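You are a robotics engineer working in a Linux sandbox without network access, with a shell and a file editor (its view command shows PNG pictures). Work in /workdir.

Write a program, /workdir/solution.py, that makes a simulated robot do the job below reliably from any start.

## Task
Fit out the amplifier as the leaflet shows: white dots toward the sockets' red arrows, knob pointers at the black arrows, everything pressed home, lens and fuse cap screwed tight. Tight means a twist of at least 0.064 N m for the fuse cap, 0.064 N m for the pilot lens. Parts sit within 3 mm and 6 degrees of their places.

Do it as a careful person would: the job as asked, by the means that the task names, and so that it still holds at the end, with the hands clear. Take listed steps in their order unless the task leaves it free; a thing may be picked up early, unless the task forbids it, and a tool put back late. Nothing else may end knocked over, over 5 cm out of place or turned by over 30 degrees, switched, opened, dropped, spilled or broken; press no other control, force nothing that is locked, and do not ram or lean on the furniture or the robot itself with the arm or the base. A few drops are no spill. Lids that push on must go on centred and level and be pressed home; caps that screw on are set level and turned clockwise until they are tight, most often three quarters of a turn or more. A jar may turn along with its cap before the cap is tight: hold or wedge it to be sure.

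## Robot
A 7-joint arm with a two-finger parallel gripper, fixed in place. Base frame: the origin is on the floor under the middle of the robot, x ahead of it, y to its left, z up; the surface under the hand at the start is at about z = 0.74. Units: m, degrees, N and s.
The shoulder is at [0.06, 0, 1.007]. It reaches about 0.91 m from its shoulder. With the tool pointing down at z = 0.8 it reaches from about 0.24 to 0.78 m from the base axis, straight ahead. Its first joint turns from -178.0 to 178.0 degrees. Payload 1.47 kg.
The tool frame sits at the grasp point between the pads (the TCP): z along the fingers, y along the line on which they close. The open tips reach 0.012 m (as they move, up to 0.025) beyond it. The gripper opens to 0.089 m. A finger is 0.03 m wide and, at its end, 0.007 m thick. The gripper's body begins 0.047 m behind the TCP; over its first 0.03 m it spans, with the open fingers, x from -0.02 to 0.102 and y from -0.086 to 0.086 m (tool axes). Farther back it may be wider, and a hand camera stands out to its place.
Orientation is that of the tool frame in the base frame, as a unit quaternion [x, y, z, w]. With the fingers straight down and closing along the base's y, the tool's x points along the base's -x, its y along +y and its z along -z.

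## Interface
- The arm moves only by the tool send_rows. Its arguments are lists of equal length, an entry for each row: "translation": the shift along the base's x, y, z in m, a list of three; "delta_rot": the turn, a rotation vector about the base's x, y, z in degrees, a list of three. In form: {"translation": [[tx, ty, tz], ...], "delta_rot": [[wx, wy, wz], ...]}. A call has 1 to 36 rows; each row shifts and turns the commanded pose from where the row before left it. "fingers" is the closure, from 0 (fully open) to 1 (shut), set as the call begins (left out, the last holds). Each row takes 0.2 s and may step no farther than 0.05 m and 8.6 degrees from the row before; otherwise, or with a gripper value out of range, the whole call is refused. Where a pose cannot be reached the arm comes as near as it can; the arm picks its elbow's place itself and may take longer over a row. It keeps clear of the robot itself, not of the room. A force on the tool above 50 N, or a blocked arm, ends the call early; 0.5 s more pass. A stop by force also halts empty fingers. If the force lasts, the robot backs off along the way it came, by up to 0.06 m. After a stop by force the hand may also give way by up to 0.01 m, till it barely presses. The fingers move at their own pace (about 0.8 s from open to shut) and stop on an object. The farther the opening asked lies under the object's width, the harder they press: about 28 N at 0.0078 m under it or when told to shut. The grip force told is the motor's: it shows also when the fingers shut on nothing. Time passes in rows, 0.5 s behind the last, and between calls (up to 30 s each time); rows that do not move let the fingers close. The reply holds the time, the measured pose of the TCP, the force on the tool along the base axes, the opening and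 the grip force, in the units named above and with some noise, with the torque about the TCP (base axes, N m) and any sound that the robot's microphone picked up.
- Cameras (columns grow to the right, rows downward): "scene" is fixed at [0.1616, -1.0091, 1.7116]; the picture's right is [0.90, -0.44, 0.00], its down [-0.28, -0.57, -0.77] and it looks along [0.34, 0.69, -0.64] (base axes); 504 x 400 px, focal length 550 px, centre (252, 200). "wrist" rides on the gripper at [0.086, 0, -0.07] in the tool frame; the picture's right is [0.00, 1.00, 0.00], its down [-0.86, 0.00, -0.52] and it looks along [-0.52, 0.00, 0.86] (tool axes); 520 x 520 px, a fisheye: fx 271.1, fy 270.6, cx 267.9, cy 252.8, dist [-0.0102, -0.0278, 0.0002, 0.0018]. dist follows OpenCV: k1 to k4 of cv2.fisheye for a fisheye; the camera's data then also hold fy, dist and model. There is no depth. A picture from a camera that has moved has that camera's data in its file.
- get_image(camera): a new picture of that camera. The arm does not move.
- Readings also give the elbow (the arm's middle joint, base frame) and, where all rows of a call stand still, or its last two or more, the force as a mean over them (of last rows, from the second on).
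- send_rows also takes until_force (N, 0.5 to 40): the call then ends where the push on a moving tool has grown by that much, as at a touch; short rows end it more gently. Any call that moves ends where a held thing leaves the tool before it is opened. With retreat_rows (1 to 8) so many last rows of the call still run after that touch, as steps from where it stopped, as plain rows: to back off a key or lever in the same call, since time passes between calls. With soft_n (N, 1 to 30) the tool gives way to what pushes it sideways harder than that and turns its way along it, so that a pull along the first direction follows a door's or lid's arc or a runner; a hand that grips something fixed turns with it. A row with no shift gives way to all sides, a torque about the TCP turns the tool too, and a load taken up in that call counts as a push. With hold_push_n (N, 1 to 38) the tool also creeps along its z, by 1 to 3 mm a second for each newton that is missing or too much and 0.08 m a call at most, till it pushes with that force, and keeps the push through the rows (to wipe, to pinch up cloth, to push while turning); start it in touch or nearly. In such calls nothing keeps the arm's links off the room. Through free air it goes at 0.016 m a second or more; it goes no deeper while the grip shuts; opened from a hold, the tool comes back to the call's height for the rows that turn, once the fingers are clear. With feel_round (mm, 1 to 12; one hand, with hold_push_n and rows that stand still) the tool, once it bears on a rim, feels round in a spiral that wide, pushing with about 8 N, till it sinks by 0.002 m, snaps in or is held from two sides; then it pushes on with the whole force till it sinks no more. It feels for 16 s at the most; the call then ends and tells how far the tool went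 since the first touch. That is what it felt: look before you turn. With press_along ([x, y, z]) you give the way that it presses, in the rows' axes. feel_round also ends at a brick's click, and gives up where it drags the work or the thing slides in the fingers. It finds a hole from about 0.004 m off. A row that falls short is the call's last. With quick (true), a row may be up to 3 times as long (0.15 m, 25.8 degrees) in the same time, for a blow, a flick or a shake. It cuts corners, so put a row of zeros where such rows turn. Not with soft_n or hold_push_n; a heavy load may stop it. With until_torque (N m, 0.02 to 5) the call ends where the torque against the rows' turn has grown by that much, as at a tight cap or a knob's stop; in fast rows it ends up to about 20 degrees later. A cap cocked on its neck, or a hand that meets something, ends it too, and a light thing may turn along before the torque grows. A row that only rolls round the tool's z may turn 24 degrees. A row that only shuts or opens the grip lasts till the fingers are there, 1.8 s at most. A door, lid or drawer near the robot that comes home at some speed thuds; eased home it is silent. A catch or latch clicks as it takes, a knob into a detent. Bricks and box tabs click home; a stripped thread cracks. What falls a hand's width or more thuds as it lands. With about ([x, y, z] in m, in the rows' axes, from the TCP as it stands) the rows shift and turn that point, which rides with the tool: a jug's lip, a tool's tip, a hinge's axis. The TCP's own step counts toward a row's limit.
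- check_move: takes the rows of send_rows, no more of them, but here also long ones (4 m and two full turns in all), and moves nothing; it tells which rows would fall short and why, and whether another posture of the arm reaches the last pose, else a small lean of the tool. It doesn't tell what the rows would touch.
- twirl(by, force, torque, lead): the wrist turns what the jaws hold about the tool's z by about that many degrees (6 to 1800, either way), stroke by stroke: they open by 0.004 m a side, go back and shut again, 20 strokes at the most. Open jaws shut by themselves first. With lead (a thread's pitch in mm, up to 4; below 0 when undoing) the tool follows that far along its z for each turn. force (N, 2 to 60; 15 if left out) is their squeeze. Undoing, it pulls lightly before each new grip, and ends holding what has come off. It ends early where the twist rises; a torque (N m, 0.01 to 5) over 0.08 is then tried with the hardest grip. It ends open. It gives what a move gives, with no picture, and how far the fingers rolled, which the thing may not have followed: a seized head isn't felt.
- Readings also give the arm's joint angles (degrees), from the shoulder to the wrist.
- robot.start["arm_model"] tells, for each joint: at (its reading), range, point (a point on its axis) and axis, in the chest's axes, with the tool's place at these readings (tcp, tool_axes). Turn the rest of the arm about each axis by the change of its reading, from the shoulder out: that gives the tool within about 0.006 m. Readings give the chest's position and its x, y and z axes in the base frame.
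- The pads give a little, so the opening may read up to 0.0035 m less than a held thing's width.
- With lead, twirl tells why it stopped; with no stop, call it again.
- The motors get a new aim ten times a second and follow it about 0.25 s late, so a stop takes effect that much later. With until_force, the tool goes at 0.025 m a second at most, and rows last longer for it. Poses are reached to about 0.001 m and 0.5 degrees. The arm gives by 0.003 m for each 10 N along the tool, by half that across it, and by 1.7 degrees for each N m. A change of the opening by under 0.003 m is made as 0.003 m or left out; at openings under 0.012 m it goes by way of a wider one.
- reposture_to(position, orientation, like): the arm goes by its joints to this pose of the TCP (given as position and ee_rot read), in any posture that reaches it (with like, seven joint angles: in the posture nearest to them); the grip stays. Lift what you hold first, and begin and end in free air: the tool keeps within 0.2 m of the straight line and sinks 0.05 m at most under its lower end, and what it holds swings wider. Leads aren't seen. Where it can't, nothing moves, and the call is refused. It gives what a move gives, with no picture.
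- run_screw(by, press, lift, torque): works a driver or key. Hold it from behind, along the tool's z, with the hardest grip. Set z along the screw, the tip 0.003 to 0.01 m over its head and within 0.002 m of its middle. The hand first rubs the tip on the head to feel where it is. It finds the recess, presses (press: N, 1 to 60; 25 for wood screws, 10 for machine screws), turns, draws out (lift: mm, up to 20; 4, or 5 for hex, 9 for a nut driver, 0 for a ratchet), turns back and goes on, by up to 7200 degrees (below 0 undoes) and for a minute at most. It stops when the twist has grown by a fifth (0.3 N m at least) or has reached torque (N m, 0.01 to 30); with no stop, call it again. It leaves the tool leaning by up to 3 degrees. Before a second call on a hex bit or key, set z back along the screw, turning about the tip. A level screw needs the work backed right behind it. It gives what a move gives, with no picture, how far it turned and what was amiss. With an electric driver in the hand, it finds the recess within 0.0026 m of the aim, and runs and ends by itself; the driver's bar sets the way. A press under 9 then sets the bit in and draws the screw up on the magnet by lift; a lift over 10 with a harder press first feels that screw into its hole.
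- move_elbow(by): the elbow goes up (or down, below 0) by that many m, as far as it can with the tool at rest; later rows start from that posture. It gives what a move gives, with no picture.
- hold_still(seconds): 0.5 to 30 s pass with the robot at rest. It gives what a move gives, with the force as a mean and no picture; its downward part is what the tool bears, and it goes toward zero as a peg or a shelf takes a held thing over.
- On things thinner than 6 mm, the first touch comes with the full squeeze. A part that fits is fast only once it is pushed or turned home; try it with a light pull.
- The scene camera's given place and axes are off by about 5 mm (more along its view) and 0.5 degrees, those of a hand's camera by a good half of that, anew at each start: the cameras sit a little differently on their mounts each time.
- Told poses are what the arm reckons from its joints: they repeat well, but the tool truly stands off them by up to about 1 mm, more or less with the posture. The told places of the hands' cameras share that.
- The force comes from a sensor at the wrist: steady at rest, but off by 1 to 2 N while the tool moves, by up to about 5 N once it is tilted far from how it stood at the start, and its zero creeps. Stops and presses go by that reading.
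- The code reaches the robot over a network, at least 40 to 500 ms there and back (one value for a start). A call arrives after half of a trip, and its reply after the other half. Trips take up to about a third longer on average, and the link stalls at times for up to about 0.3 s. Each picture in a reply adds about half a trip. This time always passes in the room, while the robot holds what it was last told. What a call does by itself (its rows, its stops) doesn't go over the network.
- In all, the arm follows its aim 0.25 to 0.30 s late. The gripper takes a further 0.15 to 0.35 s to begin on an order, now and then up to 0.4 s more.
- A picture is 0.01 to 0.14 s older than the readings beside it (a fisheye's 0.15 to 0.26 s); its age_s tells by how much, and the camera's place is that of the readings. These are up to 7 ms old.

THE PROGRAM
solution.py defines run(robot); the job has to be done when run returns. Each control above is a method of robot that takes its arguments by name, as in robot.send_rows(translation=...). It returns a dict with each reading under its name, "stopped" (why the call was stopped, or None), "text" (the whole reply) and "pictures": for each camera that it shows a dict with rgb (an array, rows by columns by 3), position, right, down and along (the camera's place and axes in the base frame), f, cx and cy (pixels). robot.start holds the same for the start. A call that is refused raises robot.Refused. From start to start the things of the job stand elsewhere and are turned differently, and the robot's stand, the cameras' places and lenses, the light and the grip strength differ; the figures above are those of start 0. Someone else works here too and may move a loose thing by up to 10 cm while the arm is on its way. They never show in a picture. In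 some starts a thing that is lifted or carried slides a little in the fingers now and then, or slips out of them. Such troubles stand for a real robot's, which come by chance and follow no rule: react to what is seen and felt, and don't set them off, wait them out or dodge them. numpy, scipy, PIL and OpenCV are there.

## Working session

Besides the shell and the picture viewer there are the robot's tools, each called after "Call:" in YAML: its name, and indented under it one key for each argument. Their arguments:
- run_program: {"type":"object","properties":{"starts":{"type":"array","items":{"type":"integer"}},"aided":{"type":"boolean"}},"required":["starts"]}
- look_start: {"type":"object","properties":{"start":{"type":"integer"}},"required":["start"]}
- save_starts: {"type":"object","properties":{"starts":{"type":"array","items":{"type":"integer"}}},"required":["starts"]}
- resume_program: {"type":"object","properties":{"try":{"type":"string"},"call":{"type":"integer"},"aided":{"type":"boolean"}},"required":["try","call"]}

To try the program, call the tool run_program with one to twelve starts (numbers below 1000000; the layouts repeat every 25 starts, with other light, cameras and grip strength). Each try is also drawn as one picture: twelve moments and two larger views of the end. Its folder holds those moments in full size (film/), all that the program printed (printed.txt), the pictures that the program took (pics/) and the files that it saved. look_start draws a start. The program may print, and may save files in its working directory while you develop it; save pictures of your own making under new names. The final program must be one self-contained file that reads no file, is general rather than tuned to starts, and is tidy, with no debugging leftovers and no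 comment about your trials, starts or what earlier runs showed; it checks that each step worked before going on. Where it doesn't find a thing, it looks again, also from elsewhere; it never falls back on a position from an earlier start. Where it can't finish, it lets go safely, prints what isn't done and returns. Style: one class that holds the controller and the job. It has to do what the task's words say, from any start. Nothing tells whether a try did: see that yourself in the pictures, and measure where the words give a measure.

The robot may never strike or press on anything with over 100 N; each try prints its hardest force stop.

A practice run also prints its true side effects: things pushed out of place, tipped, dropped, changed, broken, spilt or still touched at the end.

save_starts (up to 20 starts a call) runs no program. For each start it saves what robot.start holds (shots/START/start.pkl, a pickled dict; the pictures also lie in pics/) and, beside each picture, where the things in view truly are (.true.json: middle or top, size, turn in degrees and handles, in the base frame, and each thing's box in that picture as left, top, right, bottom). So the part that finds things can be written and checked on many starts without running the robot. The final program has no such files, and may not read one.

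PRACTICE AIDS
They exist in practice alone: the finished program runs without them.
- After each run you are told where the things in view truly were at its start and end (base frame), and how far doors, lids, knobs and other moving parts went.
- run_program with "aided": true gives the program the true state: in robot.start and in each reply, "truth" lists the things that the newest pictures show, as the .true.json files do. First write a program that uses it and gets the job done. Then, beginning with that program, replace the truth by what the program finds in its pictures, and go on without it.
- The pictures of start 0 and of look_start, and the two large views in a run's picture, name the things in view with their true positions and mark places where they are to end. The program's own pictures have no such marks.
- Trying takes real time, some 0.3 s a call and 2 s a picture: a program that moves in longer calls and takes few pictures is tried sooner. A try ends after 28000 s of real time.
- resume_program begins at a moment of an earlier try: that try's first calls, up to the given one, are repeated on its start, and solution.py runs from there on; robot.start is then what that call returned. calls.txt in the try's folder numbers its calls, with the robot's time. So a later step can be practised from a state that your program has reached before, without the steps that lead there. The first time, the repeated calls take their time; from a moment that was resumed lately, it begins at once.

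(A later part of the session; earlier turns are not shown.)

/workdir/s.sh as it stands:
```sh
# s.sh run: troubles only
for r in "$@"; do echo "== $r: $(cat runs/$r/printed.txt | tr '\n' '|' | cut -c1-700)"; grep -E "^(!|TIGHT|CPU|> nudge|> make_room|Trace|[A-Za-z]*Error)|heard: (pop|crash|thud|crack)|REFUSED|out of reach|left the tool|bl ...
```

Call:
run_program:
  starts: [25,26,27,28,29,30,31,32,33,34,35,49]
  aided: true

```text
start 25: the program ran to its end; ended at 1973 s after 1207 calls; force stops 0; side effects: none; picture: runs/027_start25/film.png
truly, at the start (base frame, m): plug-in capacitor middle [0.704, 0.145, 0.765], turned 27.0 degrees; rectifier valve middle [0.696, 0.062, 0.766], turned 23.0 degrees; preamp valve middle [0.756, 0.225, 0.762], turned -95.0 degrees; preamp valve middle [0.658, 0.264, 0.763], turned -31.0 degrees; power valve middle [0.706, -0.017, 0.763], turned 64.0 degrees; power valve middle [0.555, -0.245, 0.794], turned -80.0 degrees; valve shield middle [0.524, 0.308, 0.768], turned 122.0 degrees; valve shield middle [0.674, 0.337, 0.766], turned 123.0 degrees; valve guard middle [0.686, -0.322, 0.77], turned -60.0 degrees; fuse cap middle [0.526, -0.304, 0.76], turned 91.0 degrees; pilot lens middle [0.515, -0.381, 0.753], turned -43.0 degrees; pointer knob middle [0.55, 0.19, 0.756], turned -65.0 degrees; pointer knob middle [0.492, 0.19, 0.756], turned -130.0 degrees; pointer knob middle [0.492, 0.245, 0.756], turned -80.0 degrees; amplifier chassis middle [0.565, -0.02, 0.809], turned -90.0 degrees; brown kit board middle [0.605, -0.02, 0.757], turned -90.0 degrees
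truly, at the end (base frame, m): plug-in capacitor middle [0.628, 0.011, 0.845], turned -92.0 degrees; rectifier valve middle [0.628, -0.053, 0.855], turned -90.0 degrees; preamp valve middle [0.558, 0.041, 0.84], turned -88.0 degrees; preamp valve middle [0.558, 0.104, 0.84], turned -90.0 degrees; power valve middle [0.558, -0.121, 0.85], turned -90.0 degrees; power valve middle [0.558, -0.067, 0.85], turned -90.0 degrees; valve shield middle [0.558, 0.104, 0.843], turned -23.0 degrees; valve shield middle [0.558, 0.041, 0.843], turned -52.0 degrees; valve guard middle [0.558, -0.094, 0.855], turned 90.0 degrees; fuse cap middle [0.502, -0.139, 0.83], turned 86.0 degrees; pilot lens middle [0.502, -0.076, 0.817], turned -162.0 degrees; pointer knob middle [0.502, 0.099, 0.816], turned -87.0 degrees; pointer knob middle [0.502, 0.044, 0.816], turned -88.0 degrees; pointer knob middle [0.502, -0.011, 0.816], turned -91.0 degrees; amplifier chassis middle [0.566, -0.021, 0.809], turned -90.0 degrees; brown kit board middle [0.606, -0.02, 0.757], turned -90.0 degrees
the amplifier is fitted out

start 26: the program ran to its end; ended at 2628 s after 1342 calls; force stops 0; side effects: none; picture: runs/027_start26/film.png
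truly, at the start (base frame, m): plug-in capacitor middle [0.795, -0.005, 0.756], turned -56.0 degrees; rectifier valve middle [0.726, -0.204, 0.766], turned -10.0 degrees; preamp valve middle [0.723, -0.08, 0.763], turned 104.0 degrees; preamp valve middle [0.521, 0.037, 0.763], turned -176.0 degrees; power valve middle [0.733, -0.394, 0.763], turned -145.0 degrees; power valve middle [0.369, -0.544, 0.755], turned -131.0 degrees; valve shield middle [0.52, 0.142, 0.766], turned 97.0 degrees; valve shield middle [0.651, 0.142, 0.766], turned 85.0 degrees; valve guard middle [0.64, -0.525, 0.798], turned 0.0 degrees; fuse cap middle [0.525, -0.465, 0.76], turned -145.0 degrees; pilot lens middle [0.518, -0.556, 0.757], turned -38.0 degrees; pointer knob middle [0.55, -0.01, 0.756], turned -65.0 degrees; pointer knob middle [0.445, 0.002, 0.753], turned 156.0 degrees; pointer knob middle [0.458, 0.099, 0.756], turned -119.0 degrees; amplifier chassis middle [0.565, -0.22, 0.809], turned -90.0 degrees; brown kit board middle [0.605, -0.22, 0.757], turned -90.0 degrees
truly, at the end (base frame, m): plug-in capacitor middle [0.628, -0.188, 0.845], turned -91.0 degrees; rectifier valve middle [0.628, -0.252, 0.855], turned -89.0 degrees; power valve middle [0.558, -0.266, 0.85], turned -89.0 degrees; power valve middle [0.558, -0.32, 0.85], turned -92.0 degrees; valve shield middle [0.557, -0.095, 0.843], turned 99.0 degrees; valve shield middle [0.557, -0.158, 0.843], turned -39.0 degrees; valve guard middle [0.558, -0.293, 0.855], turned 90.0 degrees; fuse cap middle [0.502, -0.338, 0.83], turned -125.0 degrees; pilot lens middle [0.502, -0.275, 0.817], turned -30.0 degrees; pointer knob middle [0.501, -0.1, 0.816], turned -89.0 degrees; pointer knob middle [0.502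, -0.21, 0.816], turned -90.0 degrees; pointer knob middle [0.501, -0.155, 0.816], turned -89.0 degrees; amplifier chassis middle [0.566, -0.22, 0.809], turned -90.0 degrees; brown kit board middle [0.605, -0.22, 0.757], turned -90.0 degrees
a move was stopped: the held thing left the tool; the commanded pose is now the measured one; trying again
a move was stopped: the held thing left the tool; the commanded pose is now the measured one; trying again
the amplifier is fitted out

start 27: the program ran to its end; ended at 2059 s after 1257 calls; force stops 0; side effects: none; picture: runs/027_start27/film.png
truly, at the start (base frame, m): plug-in capacitor middle [0.65, 0.244, 0.765], turned -116.0 degrees; rectifier valve middle [0.772, -0.187, 0.766], turned -59.0 degrees; preamp valve middle [0.691, 0.175, 0.763], turned -76.0 degrees; preamp valve middle [0.649, 0.317, 0.763], turned 74.0 degrees; power valve middle [0.754, -0.126, 0.763], turned 148.0 degrees; power valve middle [0.593, -0.272, 0.763], turned 63.0 degrees; valve shield middle [0.565, 0.288, 0.768], turned -112.0 degrees; valve shield middle [0.77, 0.265, 0.768], turned -121.0 degrees; valve guard middle [0.69, -0.325, 0.798], turned 0.0 degrees; fuse cap middle [0.567, -0.33, 0.76], turned -5.0 degrees; pilot lens middle [0.576, -0.403, 0.75], turned 165.0 degrees; pointer knob middle [0.589, 0.218, 0.756], turned -74.0 degrees; pointer knob middle [0.532, 0.226, 0.756], turned -144.0 degrees; pointer knob middle [0.497, 0.28, 0.753], turned 21.0 degrees
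truly, at the end (base frame, m): plug-in capacitor middle [0.677, 0.011, 0.845], turned -89.0 degrees; rectifier valve middle [0.677, -0.053, 0.855], turned -92.0 degrees; preamp valve middle [0.607, 0.041, 0.84], turned -90.0 degrees; preamp valve middle [0.607, 0.104, 0.84], turned -90.0 degrees; power valve middle [0.607, -0.067, 0.85], turned -90.0 degrees; power valve middle [0.607, -0.121, 0.85], turned -91.0 degrees; valve shield middle [0.607, 0.104, 0.843], turned -38.0 degrees; valve shield middle [0.607, 0.041, 0.843], turned -51.0 degrees; valve guard middle [0.607, -0.094, 0.855], turned 90.0 degrees; fuse cap middle [0.551, -0.139, 0.83], turned 5.0 degrees; pilot lens middle [0.551, -0.076, 0.817], turned 131.0 degrees; pointer knob middle [0.551, 0.099, 0.816], turned -91.0 degrees; pointer knob middle [0.551, 0.044, 0.816], turned -93.0 degrees; pointer knob middle [0.551, -0.011, 0.816], turned -90.0 degrees; amplifier chassis middle [0.615, -0.021, 0.809], turned -90.0 degrees; brown kit board middle [0.655, -0.02, 0.757], turned -90.0 degrees
the preamp valve slipped out of the fingers; trying again
the amplifier is fitted out

start 28: the program ran to its end; ended at 2198 s after 1299 calls; force stops 0; side effects: none; picture: runs/027_start28/film.png
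truly, at the start (base frame, m): plug-in capacitor middle [0.77, -0.022, 0.765], turned 23.0 degrees; rectifier valve middle [0.786, -0.284, 0.766], turned 136.0 degrees; preamp valve middle [0.695, 0.028, 0.763], turned 80.0 degrees; preamp valve middle [0.703, 0.143, 0.763], turned 170.0 degrees; power valve middle [0.767, -0.107, 0.763], turned -96.0 degrees; power valve middle [0.536, -0.347, 0.763], turned 84.0 degrees; valve shield middle [0.5, 0.308, 0.76], turned 106.0 degrees; valve shield middle [0.798, 0.145, 0.767], turned 118.0 degrees; valve guard middle [0.69, -0.475, 0.798], turned 0.0 degrees; fuse cap middle [0.554, -0.424, 0.76], turned 20.0 degrees; pilot lens middle [0.504, -0.523, 0.754], turned 133.0 degrees; pointer knob middle [0.612, 0.019, 0.756], turned 65.0 degrees; pointer knob middle [0.527, 0.021, 0.756], turned 43.0 degrees; pointer knob middle [0.577, 0.08, 0.756], turned 61.0 degrees; amplifier chassis middle [0.615, -0.17, 0.809], turned -90.0 degrees
truly, at the end (base frame, m): plug-in capacitor middle [0.677, -0.138, 0.845], turned -92.0 degrees; rectifier valve middle [0.677, -0.202, 0.855], turned -89.0 degrees; power valve middle [0.607, -0.27, 0.85], turned -92.0 degrees; power valve middle [0.607, -0.216, 0.85], turned -89.0 degrees; valve shield middle [0.607, -0.108, 0.843], turned -52.0 degrees; valve shield middle [0.607, -0.045, 0.843], turned -52.0 degrees; valve guard middle [0.607, -0.243, 0.855], turned 90.0 degrees; fuse cap middle [0.551, -0.288, 0.83], turned 53.0 degrees; pilot lens middle [0.551, -0.225, 0.817], turned 51.0 degrees; pointer knob middle [0.551, -0.16, 0.816], turned -91.0 degrees; pointer knob middle [0.551, -0.105, 0.816], turned -92.0 degrees; pointer knob middle [0.551, -0.05, 0.816],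 turned -91.0 degrees; amplifier chassis middle [0.615, -0.17, 0.809], turned -90.0 degrees; brown kit board middle [0.655, -0.17, 0.757], turned -90.0 degrees; amplifier leaflet middle [0.93, -0.42, 0.873], turned -90.0 degrees
the amplifier is fitted out

start 29: the program ran to its end; ended at 2294 s after 1333 calls; force stops 0; side effects: none; picture: runs/027_start29/film.png
truly, at the start (base frame, m): plug-in capacitor middle [0.811, 0.117, 0.757], turned 66.0 degrees; rectifier valve middle [0.727, -0.269, 0.766], turned -46.0 degrees; preamp valve middle [0.707, -0.049, 0.763], turned -7.0 degrees; preamp valve middle [0.47, 0.116, 0.763], turned -152.0 degrees; power valve middle [0.58, -0.495, 0.763], turned -67.0 degrees; power valve middle [0.444, -0.475, 0.761], turned -108.0 degrees; valve shield middle [0.563, 0.101, 0.768], turned -126.0 degrees; valve shield middle [0.697, 0.119, 0.767], turned 154.0 degrees; valve guard middle [0.64, -0.525, 0.798], turned 0.0 degrees; fuse cap middle [0.49, -0.48, 0.76], turned -90.0 degrees; pilot lens middle [0.493, -0.622, 0.75], turned 174.0 degrees; pointer knob middle [0.538, 0.032, 0.756], turned 63.0 degrees; pointer knob middle [0.476, -0.019, 0.756], turned 16.0 degrees; pointer knob middle [0.469, 0.047, 0.756], turned 10.0 degrees; amplifier chassis middle [0.565, -0.22, 0.809], turned -90.0 degrees; brown kit board middle [0.605, -0.22, 0.757], turned -90.0 degrees
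truly, at the end (base frame, m): plug-in capacitor middle [0.627, -0.187, 0.845], turned -92.0 degrees; rectifier valve middle [0.627, -0.251, 0.855], turned -89.0 degrees; power valve middle [0.557, -0.265, 0.85], turned -91.0 degrees; power valve middle [0.556, -0.319, 0.85], turned -90.0 degrees; valve shield middle [0.557, -0.094, 0.843], turned 68.0 degrees; valve shield middle [0.557, -0.157, 0.843], turned 66.0 degrees; valve guard middle [0.556, -0.292, 0.855], turned -90.0 degrees; fuse cap middle [0.5, -0.337, 0.83], turned -50.0 degrees; pilot lens middle [0.5, -0.274, 0.817], turned 100.0 degrees; pointer knob middle [0.501, -0.154, 0.816], turned -90.0 degrees; pointer knob middle [0.501, -0.099, 0.816], turned -92.0 degrees; pointer knob middle [0.501, -0.209, 0.816], turned -90.0 degrees; amplifier chassis middle [0.565, -0.219, 0.809], turned -90.0 degrees; brown kit board middle [0.605, -0.219, 0.757], turned -90.0 degrees
a move was stopped: the held thing left the tool; the commanded pose is now the measured one; trying again
the lens didn't catch its thread; trying again
the amplifier is fitted out

start 30: the program ran to its end; ended at 2259 s after 1230 calls; force stops 0; side effects: none; picture: runs/027_start30/film.png
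truly, at the start (base frame, m): plug-in capacitor middle [0.585, 0.258, 0.765], turned -179.0 degrees; rectifier valve middle [0.706, -0.214, 0.766], turned 163.0 degrees; preamp valve middle [0.65, 0.241, 0.763], turned 65.0 degrees; preamp valve middle [0.687, 0.274, 0.763], turned 165.0 degrees; power valve middle [0.689, -0.148, 0.763], turned -174.0 degrees; power valve middle [0.529, -0.228, 0.763], turned 126.0 degrees; valve shield middle [0.699, 0.327, 0.767], turned -115.0 degrees; valve shield middle [0.42, 0.485, 0.76], turned 105.0 degrees; valve guard middle [0.61, -0.33, 0.77], turned 7.0 degrees; fuse cap middle [0.464, -0.283, 0.76], turned -176.0 degrees; pilot lens middle [0.403, -0.273, 0.75], turned 35.0 degrees; pointer knob middle [0.537, 0.184, 0.756], turned -93.0 degrees; pointer knob middle [0.441, 0.109, 0.749], turned 178.0 degrees; pointer knob middle [0.492, 0.245, 0.756], turned -80.0 degrees; amplifier chassis middle [0.565, -0.02, 0.809], turned -90.0 degrees
truly, at the end (base frame, m): plug-in capacitor middle [0.627, 0.012, 0.845], turned -89.0 degrees; rectifier valve middle [0.627, -0.052, 0.855], turned -90.0 degrees; preamp valve middle [0.557, 0.105, 0.84], turned -89.0 degrees; preamp valve middle [0.557, 0.042, 0.84], turned -90.0 degrees; power valve middle [0.557, -0.066, 0.85], turned -91.0 degrees; power valve middle [0.557, -0.12, 0.85], turned -89.0 degrees; valve shield middle [0.557, 0.042, 0.843], turned -98.0 degrees; valve shield middle [0.557, 0.105, 0.843], turned -12.0 degrees; valve guard middle [0.557, -0.093, 0.855], turned -90.0 degrees; fuse cap middle [0.501, -0.138, 0.83], turned 119.0 degrees; pilot lens middle [0.501, -0.075, 0.817], turned -30.0 degrees; pointer knob middle [0.501, 0.045, 0.816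], turned -91.0 degrees; pointer knob middle [0.501, 0.1, 0.816], turned -91.0 degrees; pointer knob middle [0.501, -0.01, 0.816], turned -90.0 degrees; amplifier chassis middle [0.565, -0.02, 0.809], turned -90.0 degrees; brown kit board middle [0.605, -0.02, 0.757], turned -90.0 degrees
the amplifier is fitted out

start 31: the program ran to its end; ended at 1991 s after 1153 calls; force stops 0; side effects: none; picture: runs/027_start31/film.png
truly, at the start (base frame, m): plug-in capacitor middle [0.743, 0.197, 0.764], turned -144.0 degrees; rectifier valve middle [0.715, -0.019, 0.766], turned -144.0 degrees; preamp valve middle [0.729, 0.141, 0.763], turned 5.0 degrees; preamp valve middle [0.712, 0.36, 0.755], turned 116.0 degrees; power valve middle [0.642, -0.213, 0.763], turned -94.0 degrees; power valve middle [0.455, -0.283, 0.762], turned 114.0 degrees; valve shield middle [0.549, 0.258, 0.768], turned -135.0 degrees; valve shield middle [0.735, 0.265, 0.767], turned -109.0 degrees; valve guard middle [0.64, -0.325, 0.798], turned 0.0 degrees; fuse cap middle [0.51, -0.28, 0.76], turned -54.0 degrees; pilot lens middle [0.462, -0.351, 0.757], turned -150.0 degrees; pointer knob middle [0.55, 0.19, 0.756], turned -65.0 degrees; pointer knob middle [0.492, 0.19, 0.756], turned -130.0 degrees; pointer knob middle [0.458, 0.29, 0.756], turned 74.0 degrees; amplifier chassis middle [0.565, -0.02, 0.809], turned -90.0 degrees; brown kit board middle [0.605, -0.02, 0.757], turned -90.0 degrees
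truly, at the end (base frame, m): plug-in capacitor middle [0.627, 0.012, 0.845], turned -89.0 degrees; rectifier valve middle [0.627, -0.052, 0.855], turned -89.0 degrees; preamp valve middle [0.557, 0.105, 0.84], turned -88.0 degrees; preamp valve middle [0.557, 0.042, 0.84], turned -89.0 degrees; power valve middle [0.557, -0.12, 0.85], turned -90.0 degrees; power valve middle [0.557, -0.066, 0.85], turned -91.0 degrees; valve shield middle [0.557, 0.042, 0.843], turned -96.0 degrees; valve shield middle [0.557, 0.105, 0.843], turned -37.0 degrees; valve guard middle [0.557, -0.093, 0.855], turned 90.0 degrees; fuse cap middle [0.501, -0.138, 0.83], turned -58.0 degrees; pilot lens middle [0.501, -0.075, 0.817], turned 153.0 degrees; pointer knob middle [0.501, 0.1, 0.816], turned -90.0 degrees; pointer knob middle [0.501, 0.045, 0.816], turned -90.0 degrees; pointer knob middle [0.501, -0.01, 0.816], turned -89.0 degrees; amplifier chassis middle [0.565, -0.02, 0.809], turned -90.0 degrees; brown kit board middle [0.605, -0.02, 0.757], turned -90.0 degrees
the amplifier is fitted out

start 32: the program ran to its end; ended at 2233 s after 1268 calls; force stops 0; side effects: none; picture: runs/027_start32/film.png
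truly, at the start (base frame, m): plug-in capacitor middle [0.736, 0.191, 0.765], turned 19.0 degrees; rectifier valve middle [0.72, -0.165, 0.766], turned 76.0 degrees; preamp valve middle [0.625, 0.255, 0.784], turned -70.0 degrees; preamp valve middle [0.394, 0.368, 0.755], turned -177.0 degrees; power valve middle [0.737, 0.001, 0.763], turned -101.0 degrees; power valve middle [0.457, -0.323, 0.762], turned -147.0 degrees; valve shield middle [0.495, 0.353, 0.767], turned 148.0 degrees; valve shield middle [0.718, 0.315, 0.768], turned -117.0 degrees; valve guard middle [0.64, -0.275, 0.798], turned 0.0 degrees; fuse cap middle [0.457, -0.265, 0.76], turned -66.0 degrees; pilot lens middle [0.522, -0.296, 0.757], turned 169.0 degrees; pointer knob middle [0.55, 0.24, 0.756], turned -65.0 degrees; pointer knob middle [0.441, 0.183, 0.749], turned 36.0 degrees; pointer knob middle [0.442, 0.296, 0.749], turned -60.0 degrees; amplifier chassis middle [0.565, 0.03, 0.809], turned -90.0 degrees
truly, at the end (base frame, m): plug-in capacitor middle [0.627, 0.062, 0.845], turned -92.0 degrees; rectifier valve middle [0.627, -0.002, 0.855], turned -91.0 degrees; preamp valve middle [0.557, 0.155, 0.84], turned -91.0 degrees; preamp valve middle [0.557, 0.092, 0.84], turned -89.0 degrees; power valve middle [0.557, -0.016, 0.85], turned -91.0 degrees; power valve middle [0.557, -0.07, 0.85], turned -90.0 degrees; valve shield middle [0.557, 0.092, 0.843], turned -54.0 degrees; valve shield middle [0.557, 0.155, 0.843], turned -53.0 degrees; valve guard middle [0.557, -0.043, 0.855], turned 90.0 degrees; fuse cap middle [0.501, -0.088, 0.83], turned 124.0 degrees; pilot lens middle [0.501, -0.025, 0.817], turned 0.0 degrees; pointer knob middle [0.501, 0.04, 0.816],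 turned -93.0 degrees; pointer knob middle [0.501, 0.095, 0.816], turned -91.0 degrees; pointer knob middle [0.501, 0.15, 0.816], turned -89.0 degrees; amplifier chassis middle [0.565, 0.03, 0.809], turned -90.0 degrees; brown kit board middle [0.605, 0.03, 0.757], turned -90.0 degrees
the amplifier is fitted out

start 33: the program ran to its end; ended at 2183 s after 1151 calls; force stops 0; side effects: none; picture: runs/027_start33/film.png
truly, at the start (base frame, m): plug-in capacitor middle [0.74, 0.231, 0.765], turned 6.0 degrees; rectifier valve middle [0.711, -0.149, 0.766], turned 7.0 degrees; preamp valve middle [0.725, 0.165, 0.763], turned -128.0 degrees; preamp valve middle [0.601, 0.309, 0.763], turned 102.0 degrees; power valve middle [0.655, -0.243, 0.763], turned 166.0 degrees; power valve middle [0.442, -0.315, 0.761], turned -155.0 degrees; valve shield middle [0.531, 0.31, 0.768], turned 77.0 degrees; valve shield middle [0.717, 0.348, 0.759], turned 90.0 degrees; valve guard middle [0.64, -0.325, 0.798], turned 0.0 degrees; fuse cap middle [0.515, -0.334, 0.76], turned 147.0 degrees; pilot lens middle [0.513, -0.383, 0.75], turned -31.0 degrees; pointer knob middle [0.55, 0.19, 0.756], turned -65.0 degrees; pointer knob middle [0.496, 0.207, 0.756], turned -6.0 degrees; pointer knob middle [0.471, 0.305, 0.756], turned -110.0 degrees; amplifier chassis middle [0.565, -0.02, 0.809], turned -90.0 degrees
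truly, at the end (base frame, m): plug-in capacitor middle [0.626, 0.013, 0.845], turned -90.0 degrees; rectifier valve middle [0.626, -0.051, 0.855], turned -90.0 degrees; preamp valve middle [0.556, 0.043, 0.84], turned -92.0 degrees; preamp valve middle [0.557, 0.106, 0.84], turned -92.0 degrees; power valve middle [0.556, -0.065, 0.85], turned -89.0 degrees; power valve middle [0.556, -0.119, 0.85], turned -91.0 degrees; valve shield middle [0.557, 0.106, 0.843], turned -37.0 degrees; valve shield middle [0.556, 0.043, 0.843], turned -53.0 degrees; valve guard middle [0.556, -0.092, 0.855], turned 90.0 degrees; fuse cap middle [0.5, -0.137, 0.83], turned 164.0 degrees; pilot lens middle [0.5, -0.074, 0.817], turned -112.0 degrees; pointer knob middle [0.5, 0.046, 0.816], turned -91.0 degrees; pointer knob middle [0.501, 0.101, 0.816], turned -93.0 degrees; pointer knob middle [0.5, -0.009, 0.816], turned -91.0 degrees; amplifier chassis middle [0.564, -0.019, 0.809], turned -90.0 degrees; brown kit board middle [0.604, -0.02, 0.757], turned -90.0 degrees
the amplifier is fitted out

start 34: the program ran to its end; ended at 1991 s after 1185 calls; force stops 0; side effects: none; picture: runs/027_start34/film.png
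truly, at the start (base frame, m): plug-in capacitor middle [0.707, 0.238, 0.765], turned -88.0 degrees; rectifier valve middle [0.703, -0.193, 0.766], turned 123.0 degrees; preamp valve middle [0.623, 0.251, 0.763], turned 68.0 degrees; preamp valve middle [0.638, 0.32, 0.763], turned 28.0 degrees; power valve middle [0.736, 0.0, 0.763], turned 13.0 degrees; power valve middle [0.555, -0.245, 0.794], turned -80.0 degrees; valve shield middle [0.495, 0.291, 0.768], turned -88.0 degrees; valve shield middle [0.56, 0.272, 0.768], turned -21.0 degrees; valve guard middle [0.64, -0.325, 0.798], turned 0.0 degrees; fuse cap middle [0.482, -0.316, 0.76], turned -178.0 degrees; pilot lens middle [0.523, -0.4, 0.749], turned -132.0 degrees; pointer knob middle [0.55, 0.19, 0.756], turned -65.0 degrees; pointer knob middle [0.492, 0.19, 0.756], turned -130.0 degrees; pointer knob middle [0.492, 0.245, 0.756], turned -80.0 degrees; amplifier chassis middle [0.565, -0.02, 0.809], turned -90.0 degrees
truly, at the end (base frame, m): plug-in capacitor middle [0.626, 0.012, 0.845], turned -90.0 degrees; rectifier valve middle [0.626, -0.052, 0.855], turned -90.0 degrees; preamp valve middle [0.556, 0.042, 0.84], turned -91.0 degrees; preamp valve middle [0.556, 0.105, 0.84], turned -87.0 degrees; power valve middle [0.556, -0.12, 0.85], turned -90.0 degrees; power valve middle [0.556, -0.066, 0.85], turned -90.0 degrees; valve shield middle [0.556, 0.042, 0.843], turned -112.0 degrees; valve shield middle [0.556, 0.105, 0.843], turned 62.0 degrees; valve guard middle [0.556, -0.093, 0.855], turned 90.0 degrees; fuse cap middle [0.5, -0.138, 0.83], turned -179.0 degrees; pilot lens middle [0.5, -0.075, 0.817], turned -135.0 degrees; pointer knob middle [0.5, 0.1, 0.816], turned -91.0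 degrees; pointer knob middle [0.5, 0.045, 0.816], turned -91.0 degrees; pointer knob middle [0.5, -0.01, 0.816], turned -90.0 degrees; amplifier chassis middle [0.564, -0.02, 0.809], turned -90.0 degrees; brown kit board middle [0.604, -0.02, 0.757], turned -90.0 degrees
the amplifier is fitted out

start 35: the program ran to its end; ended at 1844 s after 1075 calls; force stops 0; side effects: none; picture: runs/027_start35/film.png
truly, at the start (base frame, m): plug-in capacitor middle [0.714, 0.069, 0.765], turned 76.0 degrees; rectifier valve middle [0.731, -0.336, 0.766], turned -138.0 degrees; preamp valve middle [0.625, 0.105, 0.784], turned -70.0 degrees; preamp valve middle [0.625, 0.18, 0.784], turned -105.0 degrees; power valve middle [0.745, -0.225, 0.763], turned 44.0 degrees; power valve middle [0.332, -0.345, 0.755], turned 166.0 degrees; valve shield middle [0.563, 0.215, 0.767], turned 65.0 degrees; valve shield middle [0.75, 0.181, 0.767], turned -165.0 degrees; valve guard middle [0.64, -0.425, 0.798], turned 0.0 degrees; fuse cap middle [0.533, -0.405, 0.76], turned -119.0 degrees; pilot lens middle [0.513, -0.481, 0.753], turned -59.0 degrees; pointer knob middle [0.55, 0.09, 0.756], turned -65.0 degrees; pointer knob middle [0.469, 0.09, 0.756], turned 1.0 degrees; pointer knob middle [0.479, 0.193, 0.756], turned 114.0 degrees; amplifier chassis middle [0.565, -0.12, 0.809], turned -90.0 degrees; brown kit board middle [0.605, -0.12, 0.757], turned -90.0 degrees
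truly, at the end (base frame, m): plug-in capacitor middle [0.626, -0.088, 0.845], turned -91.0 degrees; rectifier valve middle [0.626, -0.152, 0.855], turned -90.0 degrees; power valve middle [0.556, -0.22, 0.85], turned -90.0 degrees; power valve middle [0.556, -0.166, 0.85], turned -91.0 degrees; valve shield middle [0.556, -0.058, 0.843], turned -98.0 degrees; valve shield middle [0.557, 0.005, 0.843], turned -98.0 degrees; valve guard middle [0.556, -0.193, 0.855], turned 90.0 degrees; fuse cap middle [0.5, -0.237, 0.83], turned -108.0 degrees; pilot lens middle [0.5, -0.174, 0.817], turned -165.0 degrees; pointer knob middle [0.5, -0.054, 0.816], turned -90.0 degrees; pointer knob middle [0.5, -0.109, 0.816], turned -93.0 degrees; pointer knob middle [0.501, 0.001, 0.816], turned -92.0 degrees; amplifier chassis middle [0.564, -0.12, 0.809], turned -90.0 degrees; brown kit board middle [0.605, -0.12, 0.757], turned -90.0 degrees; amplifier leaflet middle [0.88, -0.37, 0.873], turned -90.0 degrees
the amplifier is fitted out

start 49: the program ran to its end; ended at 2600 s after 1367 calls; force stops 0; side effects: none; picture: runs/027_start49/film.png
truly, at the start (base frame, m): plug-in capacitor middle [0.72, 0.329, 0.765], turned -61.0 degrees; rectifier valve middle [0.654, -0.061, 0.766], turned 5.0 degrees; preamp valve middle [0.612, 0.436, 0.763], turned -155.0 degrees; preamp valve middle [0.439, 0.485, 0.759], turned -134.0 degrees; power valve middle [0.701, 0.141, 0.763], turned -41.0 degrees; power valve middle [0.348, -0.06, 0.755], turned 157.0 degrees; valve shield middle [0.595, 0.508, 0.768], turned 115.0 degrees; valve shield middle [0.696, 0.511, 0.767], turned 148.0 degrees; valve guard middle [0.723, -0.01, 0.77], turned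 86.0 degrees; fuse cap middle [0.513, -0.091, 0.76], turned 8.0 degrees; pilot lens middle [0.495, -0.166, 0.757], turned -159.0 degrees; pointer knob middle [0.55, 0.39, 0.756], turned -65.0 degrees; pointer knob middle [0.459, 0.385, 0.756], turned -14.0 degrees; pointer knob middle [0.501, 0.463, 0.756], turned -123.0 degrees; amplifier chassis middle [0.565, 0.18, 0.809], turned -90.0 degrees; brown kit board middle [0.605, 0.18, 0.757], turned -90.0 degrees
truly, at the end (base frame, m): plug-in capacitor middle [0.626, 0.213, 0.845], turned -90.0 degrees; rectifier valve middle [0.626, 0.149, 0.855], turned -92.0 degrees; power valve middle [0.556, 0.135, 0.85], turned -91.0 degrees; power valve middle [0.556, 0.081, 0.85], turned -90.0 degrees; valve shield middle [0.556, 0.306, 0.843], turned -81.0 degrees; valve shield middle [0.556, 0.243, 0.843], turned -41.0 degrees; valve guard middle [0.556, 0.108, 0.854], turned 90.0 degrees; fuse cap middle [0.5, 0.063, 0.83], turned -158.0 degrees; pilot lens middle [0.5, 0.126, 0.817], turned 0.0 degrees; pointer knob middle [0.5, 0.191, 0.816], turned -90.0 degrees; pointer knob middle [0.5, 0.301, 0.816], turned -90.0 degrees; pointer knob middle [0.5, 0.246, 0.816], turned -90.0 degrees; amplifier chassis middle [0.564, 0.181, 0.809], turned -90.0 degrees; brown kit board middle [0.604, 0.181, 0.757], turned -90.0 degrees; amplifier leaflet middle [0.88, -0.07, 0.873], turned -90.0 degrees
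the amplifier is fitted out
```

```bash
cd /workdir; rm -rf src_c9; cp -r src src_c9
sh s.sh $(ls runs | grep ^027_) | grep -v "^CPU" | cut -c1-130; ls runs/027_start29; grep -h "^CPU" runs/027*/log.txt | tr '\n' ' '
```

```text
== 027_start25: the amplifier is fitted out|
   REFUSED reposture_to it found no way there; nothing moved
TIGHT 13 50.0 0.188 0.198
TIGHT 9 70.0 0.148 0.160
== 027_start26: a move was stopped: the held thing left the tool; the commanded pose is now the measured one; trying again|a move 
> make_room capacitor call 123
> nudge capacitor call 123
   #144 t312 swing K[254. 245. 880.] q[  6  54   1  56 -22  55 -23] dq0 ['stopped: the held thing left the tool; the commanded pos
! travel a move was stopped: the held thing left the tool; the commanded pose is now the measured one
! lower a move was stopped: the held thing left the tool; the commanded pose is now the measured one
! put_in a move was stopped: the held thing left the tool; the commanded pose is now the measured one
   #750 t1473 swing K[-188.    3.  832.] q[-49  -6  13 150  15  31 -54] dq74 ['stopped: the held thing left the tool; the commande
! travel a move was stopped: the held thing left the tool; the commanded pose is now the measured one
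! lower a move was stopped: the held thing left the tool; the commanded pose is now the measured one
! put_in a move was stopped: the held thing left the tool; the commanded pose is now the measured one
   REFUSED reposture_to it found no way there; nothing moved
TIGHT 14 45.0 0.198 0.207
TIGHT 9 70.0 0.270 0.261
== 027_start27: the preamp valve slipped out of the fingers; trying again|the amplifier is fitted out|
   REFUSED reposture_to it found no way there; nothing moved
   #226 t391 send_ K[-232.4  362.2  801.5] F[0.  1.1 0.3] w18.7/0 {'until_force': 15} ['stopped in row 7: the held thing left the 
! take the preamp valve slipped out of the fingers
! put_in the preamp valve slipped out of the fingers
   REFUSED reposture_to it found no way there; nothing moved
TIGHT 13 50.0 0.259 0.258
TIGHT 9 70.0 0.138 0.162
== 027_start28: the amplifier is fitted out|
   REFUSED reposture_to it found no way there; nothing moved
TIGHT 14 45.0 0.143 0.086
TIGHT 0 70.0 0.122 0.020
TIGHT 1 70.0 0.122 0.030
TIGHT 2 70.0 0.134 -0.010
TIGHT 3 70.0 0.122 0.009
TIGHT 4 70.0 0.112 -0.011
TIGHT 5 70.0 0.133 0.022
TIGHT 6 70.0 0.090 0.019
TIGHT 7 70.0 0.131 0.017
TIGHT 8 70.0 0.100 -0.002
TIGHT 9 70.0 0.148 0.079
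TIGHT 10 70.0 0.122 0.110
== 027_start29: a move was stopped: the held thing left the tool; the commanded pose is now the measured one; trying again|the len
   REFUSED reposture_to it found no way there; nothing moved
> make_room power valve call 427
   #649 t1140 swing K[  17.  206. 1024.] q[  17   -4   -8  120  -38   51 -101] dq38 ['heard: thud', 'stopped: the held thing left 
! travel a move was stopped: the held thing left the tool; the commanded pose is now the measured one
! lower a move was stopped: the held thing left the tool; the commanded pose is now the measured one
! put_in a move was stopped: the held thing left the tool; the commanded pose is now the measured one
! screw_on the lens didn't catch its thread
TIGHT 15 45.0 0.229 0.209
TIGHT 9 70.0 0.202 0.180
== 027_start30: the amplifier is fitted out|
TIGHT 13 50.0 0.159 0.169
TIGHT 9 70.0 0.196 0.208
== 027_start31: the amplifier is fitted out|
   REFUSED reposture_to it found no way there; nothing moved
> make_room power valve call 449
> nudge power valve call 449
TIGHT 13 50.0 0.148 0.148
TIGHT 9 70.0 0.130 0.119
== 027_start32: the amplifier is fitted out|
TIGHT 13 50.0 0.169 0.179
TIGHT 9 70.0 0.122 0.099
== 027_start33: the amplifier is fitted out|
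TIGHT 13 50.0 0.146 0.136
TIGHT 9 70.0 0.122 0.121
== 027_start34: the amplifier is fitted out|
   REFUSED reposture_to it found no way there; nothing moved
TIGHT 13 50.0 0.238 0.238
TIGHT 9 70.0 0.131 0.110
== 027_start35: the amplifier is fitted out|
TIGHT 14 45.0 0.148 0.177
TIGHT 9 70.0 0.309 0.331
== 027_start49: the amplifier is fitted out|
TIGHT 13 50.0 0.132 0.180
   #1017 t1961 send_ K[ -67.7 -120.9  851.5] F[ 7.5 -1.  -0.9] w20.4/23 {'fingers': 0.867} ['heard: pop']
TIGHT 9 70.0 0.257 0.262
cal.pkl
calls.txt
film
film.png
log.txt
pics
printed.txt
solution.py
start.pkl
state.pkl
views.pkl
CPU 174.540175676 RSS 420 CPU 205.79104584 RSS 423 CPU 200.280034208 RSS 434 CPU 197.17879789 RSS 432 CPU 206.201632886 RSS 429 CPU 216.984501137 RSS 413 CPU 198.568852567 RSS 427 CPU 216.434146677 RSS 420 CPU 177.519138844 RSS 426 CPU 174.956916702 RSS 427 CPU 148.233393427 RSS 451 CPU 198.213809823 RSS 366 
```

```bash
cd /workdir && grep -hE "^POINTER" runs/027*/log.txt | sed -E 's/POINTER (-?[0-9]+\.?[0-9]?)[0-9e-]* .*yaw (-?[0-9]+).*/\1\/\2/' | tr '\n' ' '; echo; for r in runs/027*; do echo -n "${r: -2}: "; grep -E "^< press" $r/log.txt | awk '{printf "%s%s ", $3, ($4=="set()"?"":"s")}'; echo; done; grep -h "^< confirm False" runs/027*/log.txt | wc -l;  grep -h "^> survey" runs/027*/log.txt | wc -l
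```

```text
1.6/-90 5.0/-87 -0.0/-92 2.9/-88 0.3/-90 2.4/-88 1.2/-90 0.2/-90 2.4/-87 1.3/-88 -1.1/-91 2.1/-89 -0.0/-91 0.8/-90 -3.9/-95 -0.8/-91 1.7/-89 -1.0/-92 1.0/-89 0.5/-89 -4.7/-95 -0.7/-90 -2.6/-92 1.8/-89 0.2/-90 0.4/-90 -0.1/-90 -1.2/-91 -0.7/-91 -2.5/-93 0.5/-90 1.5/-89 -0.6/-92 -1.0/-91 -0.3/-90 0.8/-89 -1.6/-92 -0.5/-91 -1.2/-92 -1.2/-91 -0.8/-89 2.8/-89 -0.1/-92 0.4/-90 2.5/-89 0.9/-91 2.2/-90 -1.6/-91 -3.6/-94 -0.2/-90 0.2/-90 0.9/-90 2.2/-89 1.4/-89 0.4/-90 -2.5/-91 2.6/-89 -0.4/-91 -0.5/-91 0.8/-90 2.5/-89 2.2/-89 1.8/-88 1.1/-89 1.3/-91 2.6/-90 0.1/-90 0.2/-90 -5.5/-95 1.0/-89 -0.9/-91 -0.6/-92 -0.2/-91 0.0/-89 -2.0/-91 1.5/-90 -5.0/-93 1.2/-89 -0.2/-91 -2.5/-93 -0.4/-90 1.2/-89 -2.3/-92 -0.7/-92 2.5/-89 -0.2/-91 -2.6/-93 0.7/-91 -0.8/-91 -0.4/-90 0.7/-90 2.3/-87 -0.8/-91 1.1/-89 1.4/-90 -3.0/-93 -0.5/-91 -0.4/-91 0.1/-90 -2.2/-90 -0.3/-91 -0.7/-91 0.8/-89 -1.5/-90 1.1/-89 -1.4/-92 0.6/-90 -2.2/-93 -0.7/-91 0.8/-90 0.7/-89 2.2/-88 -0.7/-91 -0.4/-90 3.7/-86 -0.4/-90 4.1/-86 0.6/-90 3.4/-87 -1.0/-90 
25: -0.27 1.20s -0.00s -0.10s -0.10s -0.10s 0.10s -0.40s -0.70s 1.30s -0.10 0.30 0.40 1.50s 1.30s 1.30s 
26: -0.38 0.70s -0.30s -0.20s -0.00s -0.50s -0.20s -1.00s -0.80s 1.20s -0.10 0.10 0.10 1.00s 0.90s 1.00s 
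27: -0.22 0.90s -0.20s -0.20s -0.20s -0.30s -0.20s -0.50s -0.70s 1.00s 0.10 0.00 0.30 1.20s 1.30s 1.30s 
28: -0.55 0.60s -0.40s -0.30s -0.40s -0.40s -0.40s -1.00s -1.10s 1.20s 0.00 0.00 0.00 1.00s 1.30s 1.20s 
29: 1.32 0.80s 0.00s -0.20s -0.20s -0.20s -0.30s -0.80s -0.70s 1.00s 0.20 0.10 0.10 1.20s 1.10s 1.20s 
30: 0.10 0.80s 0.00s -0.30s -0.20s -0.30s -0.20s -0.80s -0.70s 1.30s 0.00 0.10 0.10 0.90s 1.10s 1.30s 
31: -0.86 0.70s 0.00s -0.30s -0.50s -0.20s -0.20s -0.70s -0.70s 1.00s -0.20 0.00 0.20 1.20s 1.10s 1.40s 
32: 1.20 0.80s -0.30s -0.40s -0.50s -0.40s -0.40s -1.00s -0.70s 0.90s -0.30 -0.20 0.00 0.80s 0.80s 0.90s 
33: 0.35 0.60s -0.20s -0.40s -0.50s -0.30s -0.60s -1.00s -0.80s 1.00s -0.20 -0.10 0.00 0.90s 1.10s 1.00s 
34: -1.79 0.50s -0.40s -0.30s -0.40s -0.40s -0.30s -0.80s -0.80s 0.90s 0.00 0.10 0.20 1.00s 1.20s 1.40s 
35: 0.02 0.80s 0.00s -0.10s 0.00s -0.10s -0.20s -0.80s -0.80s 1.20s 0.10 0.10 0.50 1.30s 1.50s 1.30s 
49: 0.92 0.60s -0.20s -0.50s -0.40s -0.50s -0.40s -1.00s -1.00s 0.90s -0.10 -0.20 -0.20s 0.60 0.00 -0.60 -0.90 1.10 0.90s 0.90s 1.00s 
7
13
```

```bash
cd /workdir && awk '/^> screw_on fuse cap/,/^> put_in knob/' runs/027_start49/log.txt | grep -vE "pic[0-9]|swing" | cut -c1-170 | awk 'NR<=36 || /heard|^[<>]/' | head -75
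```

```text
> screw_on fuse cap [ -64. -118.  818.] 22 5.60 call 961
< locate . K[ -52.5 -271.7  760. ] tilt 0 head -0.0 q0.77 TRUE d[-0.8 -0.9 -0.8] tilt 0 yaw 8.0 ft [0.748, 0.772] 
< plan_screw fuse  hop(7.7/6.5 final) lean 15>15 end K[ -64. -118.  830.] pitch 15 70.0 
> take fuse  hop(7.7/6.5 final) call 969
   #970 t1858 send_ K[   4.6 -278.1  826.4] F[ 1.2  1.3 -0.8] w28.9/0 {'fingers': 0.676} 
< confirm True here 0.75 near 0.75 
   #974 t1865 send_ K[ -48.1 -269.4  779.6] F[ 1.4  1.4 -0.7] w28.9/0 {'until_force': 7} 
   #975 t1867 send_ K[ -48.1 -269.3  779.8] F[ 1.5  1.5 -0.8] w20.8/27 {'fingers': 0.867} 
   #976 t1870 send_ K[ -48.5 -269.   819.9] F[ 1.3  1.3 -0.9] w20.8/28 {'until_force': 15} 
   #979 t1878 send_ K[ -67.3 -121.2  876. ] F[ 1.6  0.9 -0.4] w20.8/28 {'until_force': 5} 
   #980 t1883 send_ K[ -67.9 -122.1  853.2] F[ 1.3  0.6 -0.6] w20.8/27 {'until_force': 4} ["stopped in row 22: the force on the tool changed by as much as was asked; the 
< lower  above 3.4 
   #981 t1884 send_ K[ -67.9 -122.1  853.3] F[-0.8 -1.7  2. ] w20.8/27  
   #982 t1888 send_ K[ -69.2 -118.2  853.1] F[ 2.4 -1.2  1.2] w20.8/27 {'until_torque': 0.1} 
   #983 t1890 send_ K[ -69.2 -118.2  853.1] F[ 3.6 -1.3 -0.5] w20.8/28 {'until_force': 4} ["stopped in row 5: the force on the tool changed by as much as was asked; the c
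   #984 t1891 send_ K[ -69.6 -117.3  853. ] F[ 1.5  1.  -0.6] w28.9/0 {'fingers': 0.676} 
   #985 t1894 send_ K[ -66.8 -120.5  852.7] F[ 1.5  1.2 -0.7] w28.9/0  
   #987 t1896 send_ K[ -66.5 -121.   852.9] F[ 3.  -0.7 -0.6] w20.8/22 {'fingers': 0.867} 
   #988 t1900 send_ K[ -67.1 -117.1  852.8] F[ 7.6 -2.9 -0.6] w20.8/23 {'until_torque': 0.09} 
STROKE 70 False -0.068 [7.4, -2.9, -0.7] 20.8
   #990 t1904 send_ K[ -67.1 -117.2  852.8] F[ 1.6  1.1 -0.6] w28.9/0 {'fingers': 0.676} 
   #991 t1906 send_ K[ -67.5 -120.6  853.2] F[ 1.6  1.  -0.8] w28.9/0  
   #993 t1909 send_ K[ -67.2 -121.4  853.2] F[ 3.1 -1.1 -0.7] w20.8/23 {'fingers': 0.867} 
   #994 t1913 send_ K[ -67.7 -116.9  853.1] F[ 4.5 -2.6 -0.8] w20.8/23 {'until_torque': 0.09} 
STROKE 70 False -0.056 [4.2, -2.5, -0.6] 20.8
   #996 t1916 send_ K[ -67.7 -116.9  853.1] F[ 1.4  0.9 -0.8] w29.3/0 {'fingers': 0.676} 
   #997 t1919 send_ K[ -67.3 -120.8  852.6] F[ 1.4  1.  -0.6] w29.3/0  
   #999 t1922 send_ K[ -67.  -121.1  852.8] F[ 2.9 -1.1 -0.6] w20.8/28 {'fingers': 0.867} 
   #1000 t1926 send_ K[ -67.5 -117.1  852.4] F[ 6.9 -3.4 -0.7] w20.8/28 {'until_torque': 0.09} 
STROKE 70 False -0.055 [7.2, -3.3, -0.7] 20.8
   #1002 t1929 send_ K[ -67.5 -117.   852.4] F[ 1.4  1.  -0.7] w28.9/0 {'fingers': 0.676} 
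   #1003 t1932 send_ K[ -67.8 -120.9  852.3] F[-0.7 -0.1 -0.7] w28.9/0  
   #1005 t1935 send_ K[ -67.5 -121.3  852.4] F[ 0.9 -0.9 -0.9] w20.8/23 {'fingers': 0.867} 
   #1006 t1939 send_ K[ -68.  -116.6  852.1] F[ 3.9 -3.3 -0.9] w20.8/23 {'until_torque': 0.09} 
STROKE 70 False 0.019 [3.8, -3.5, -0.8] 20.8
   #1008 t1942 send_ K[ -68.  -116.5  852.2] F[ 1.5  0.9 -0.8] w28.9/0 {'fingers': 0.676} 
   #1017 t1961 send_ K[ -67.7 -120.9  851.5] F[ 7.5 -1.  -0.9] w20.4/23 {'fingers': 0.867} ['heard: pop']
   #1018 t1965 send_ K[ -67.8 -116.4  851.2] F[ 2.8 -3.8 -0.8] w20.4/23 {'until_torque': 0.09} ['heard: snap']
< press -0.20 {'pop', 'snap'} 
> reopen . call 1066
< check_chassis  [563.7 182.4   0.8] 0.07 
< press 0.60 set() 
< check_chassis  [564.  182.4   0.8] 0.09 
< press 0.00 set() 
< check_chassis  [564.1 182.3   0.8] 0.10 
< press -0.60 set() 
< check_chassis  [563.8 182.8   0.8] 0.11 
< press -0.90 set() 
< check_chassis  [563.9 182.8   0.8] 0.10 
< press 1.10 set() 
< check_chassis  [563.8 182.4   0.8] 0.13 
> put_in knob [-64. 120. 806.] 15 8 call 1160
```

```bash
cd /workdir && awk '/^> screw_on lens/,/^TIGHT/' runs/027_start29/log.txt | grep -E "^[<>!M]" | cut -c1-190; grep -E "^[<>!M]" runs/027_start26/log.txt | grep -B6 -A12 "^! travel" | cut -c1-170 | head -50
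```

```text
> screw_on lens [-64. -55. 807.] 12 5.20 call 861
< locate . K[ -71.4 -401.3  750.4] tilt 90 head 164.2 q0.61 TRUE d[-0.3 -1.  -0.8] tilt 90 yaw 174.0 ft [0.736, 0.765] 
< plan_hop lens hop(7.5/0.0 final) lean 14>47 end K[-195. -135.  754.] pitch 75  cpu3
> take lens hop(7.5/0.0 rest) call 867
< confirm True here 0.62 near 0.63 
< lower  above 0.0 
MOVED pilot lens [-195.6 -141.7  749.6] tilt 0 yaw -163.0 call 884
< locate . K[-195.1 -141.4  749.5] tilt 0 head 0.0 q0.60 TRUE d[-0.4 -0.3  0.1] tilt 0 yaw -163.0 ft [0.74, 0.759] 
< plan_screw lens hop(12.7/10.9 final) lean 15>15 end K[-64. -55. 816.] pitch 15 45.0 
> take lens hop(12.7/10.9 final) call 887
< confirm True here 0.71 near 0.75 
< lower  above 6.5 
! screw_on the lens didn't catch its thread
> recover call 911
< lower  above 1.2 
< lay_aside   
MOVED pilot lens [-195.6 -136.7  749.6] tilt 0 yaw 165.0 call 922
< check_chassis  [ 565.7 -220.     0.4] -0.20 
> screw_on lens [-64. -55. 807.] 12 5.20 call 922
< locate . K[-194.4 -136.4  749.5] tilt 0 head -0.0 q0.67 TRUE d[-0.8 -0.3  0.1] tilt 0 yaw 165.0 ft [0.74, 0.759] 
< plan_screw lens hop(15.8/14.0 final) lean 15>15 end K[-64. -55. 816.] pitch 15 45.0 
> take lens hop(15.8/14.0 final) call 928
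< confirm True here 0.68 near 0.79 
< lower  above 5.0 
MOVED plug-in capacitor [228.4 223.  755.8] tilt 90 yaw -51.0 call 133
< locate . K[228.1 221.7 756. ] tilt 90 head 132.7 q0.73 TRUE d[ 0.2  1.3 -0.3] tilt 90 yaw -51.0 ft [0.735, 0.777] 
< plan_hop capac hop(inf/0.0 final) lean 89>0 end K[135. 225. 789.] pitch 0  cpu2
< plan_escape capac hop(3.3/0.0 rest) lean 20>0 end K[-75. 435. 756.] pitch 89  cpu4
> take capac hop(3.3/0.0 rest) call 136
< confirm True here 0.77 near 0.77 
! travel a move was stopped: the held thing left the tool; the commanded pose is now the measured one
! lower a move was stopped: the held thing left the tool; the commanded pose is now the measured one
! put_in a move was stopped: the held thing left the tool; the commanded pose is now the measured one
> recover call 144
MOVED plug-in capacitor [279.4 257.  756.8] tilt 90 yaw -17.0 call 150
< check_chassis  [ 565.  -220.4    0.2] 0.10 
> put_in capacitor [ 62.   32.  805.5] 13 7 call 150
< locate . K[279.7 256.1 755.7] tilt 90 head 72.8 q0.83 TRUE d[-0.2  0.8  1. ] tilt 90 yaw -17.0 ft [0.733, 0.78] cpu3
< plan_hop capac hop(9.1/0.0 rest) lean 21>15 end K[-195. -135.  756.] pitch 75  cpu2
> take capac hop(9.1/0.0 rest) call 165
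< confirm True here 0.79 near 0.79 
< lower  above -0.6 
MOVED plug-in capacitor [-195.2 -134.3  756.8] tilt 90 yaw -30.0 call 184
--
MOVED valve shield [-196.8   13.3  759.8] tilt 90 yaw 150.0 call 736
< locate . K[-196.2   13.6  759.5] tilt 90 head 60.2 q0.73 TRUE d[-0.6 -0.3  0.3] tilt 90 yaw 150.0 ft [0.736, 0.783] 
< end_is_closed False ratio 0.09 facing 0.78 
< plan_hop shiel hop(2.4/0.0 final) lean 44>45 end K[-195.   15.  779.] pitch 45  
> take shiel hop(2.4/0.0 rest) call 742
< confirm True here 0.75 near 0.76 
! travel a move was stopped: the held thing left the tool; the commanded pose is now the measured one
! lower a move was stopped: the held thing left the tool; the commanded pose is now the measured one
! put_in a move was stopped: the held thing left the tool; the commanded pose is now the measured one
> recover call 750
MOVED valve shield [-170.8   15.3  759.8] tilt 90 yaw 105.0 call 755
< check_chassis  [ 564.8 -220.5    0.2] 0.00 
> put_in shield [ -8.  62. 805.] 72 8 call 755
< locate . K[-169.4   15.8  759.5] tilt 90 head 161.2 q0.68 TRUE d[-1.4 -0.3  0.3] tilt 90 yaw 105.0 ft [0.733, 0.786] 
< end_is_closed True ratio 3.31 facing 0.78 
< plan_hop shiel hop(3.6/0.0 final) lean 21>75 end K[-195. -135.  779.] pitch 75  
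> take shiel hop(3.6/0.0 rest) call 764
< confirm True here 0.65 near 0.66 
< lower  above -1.0 
```

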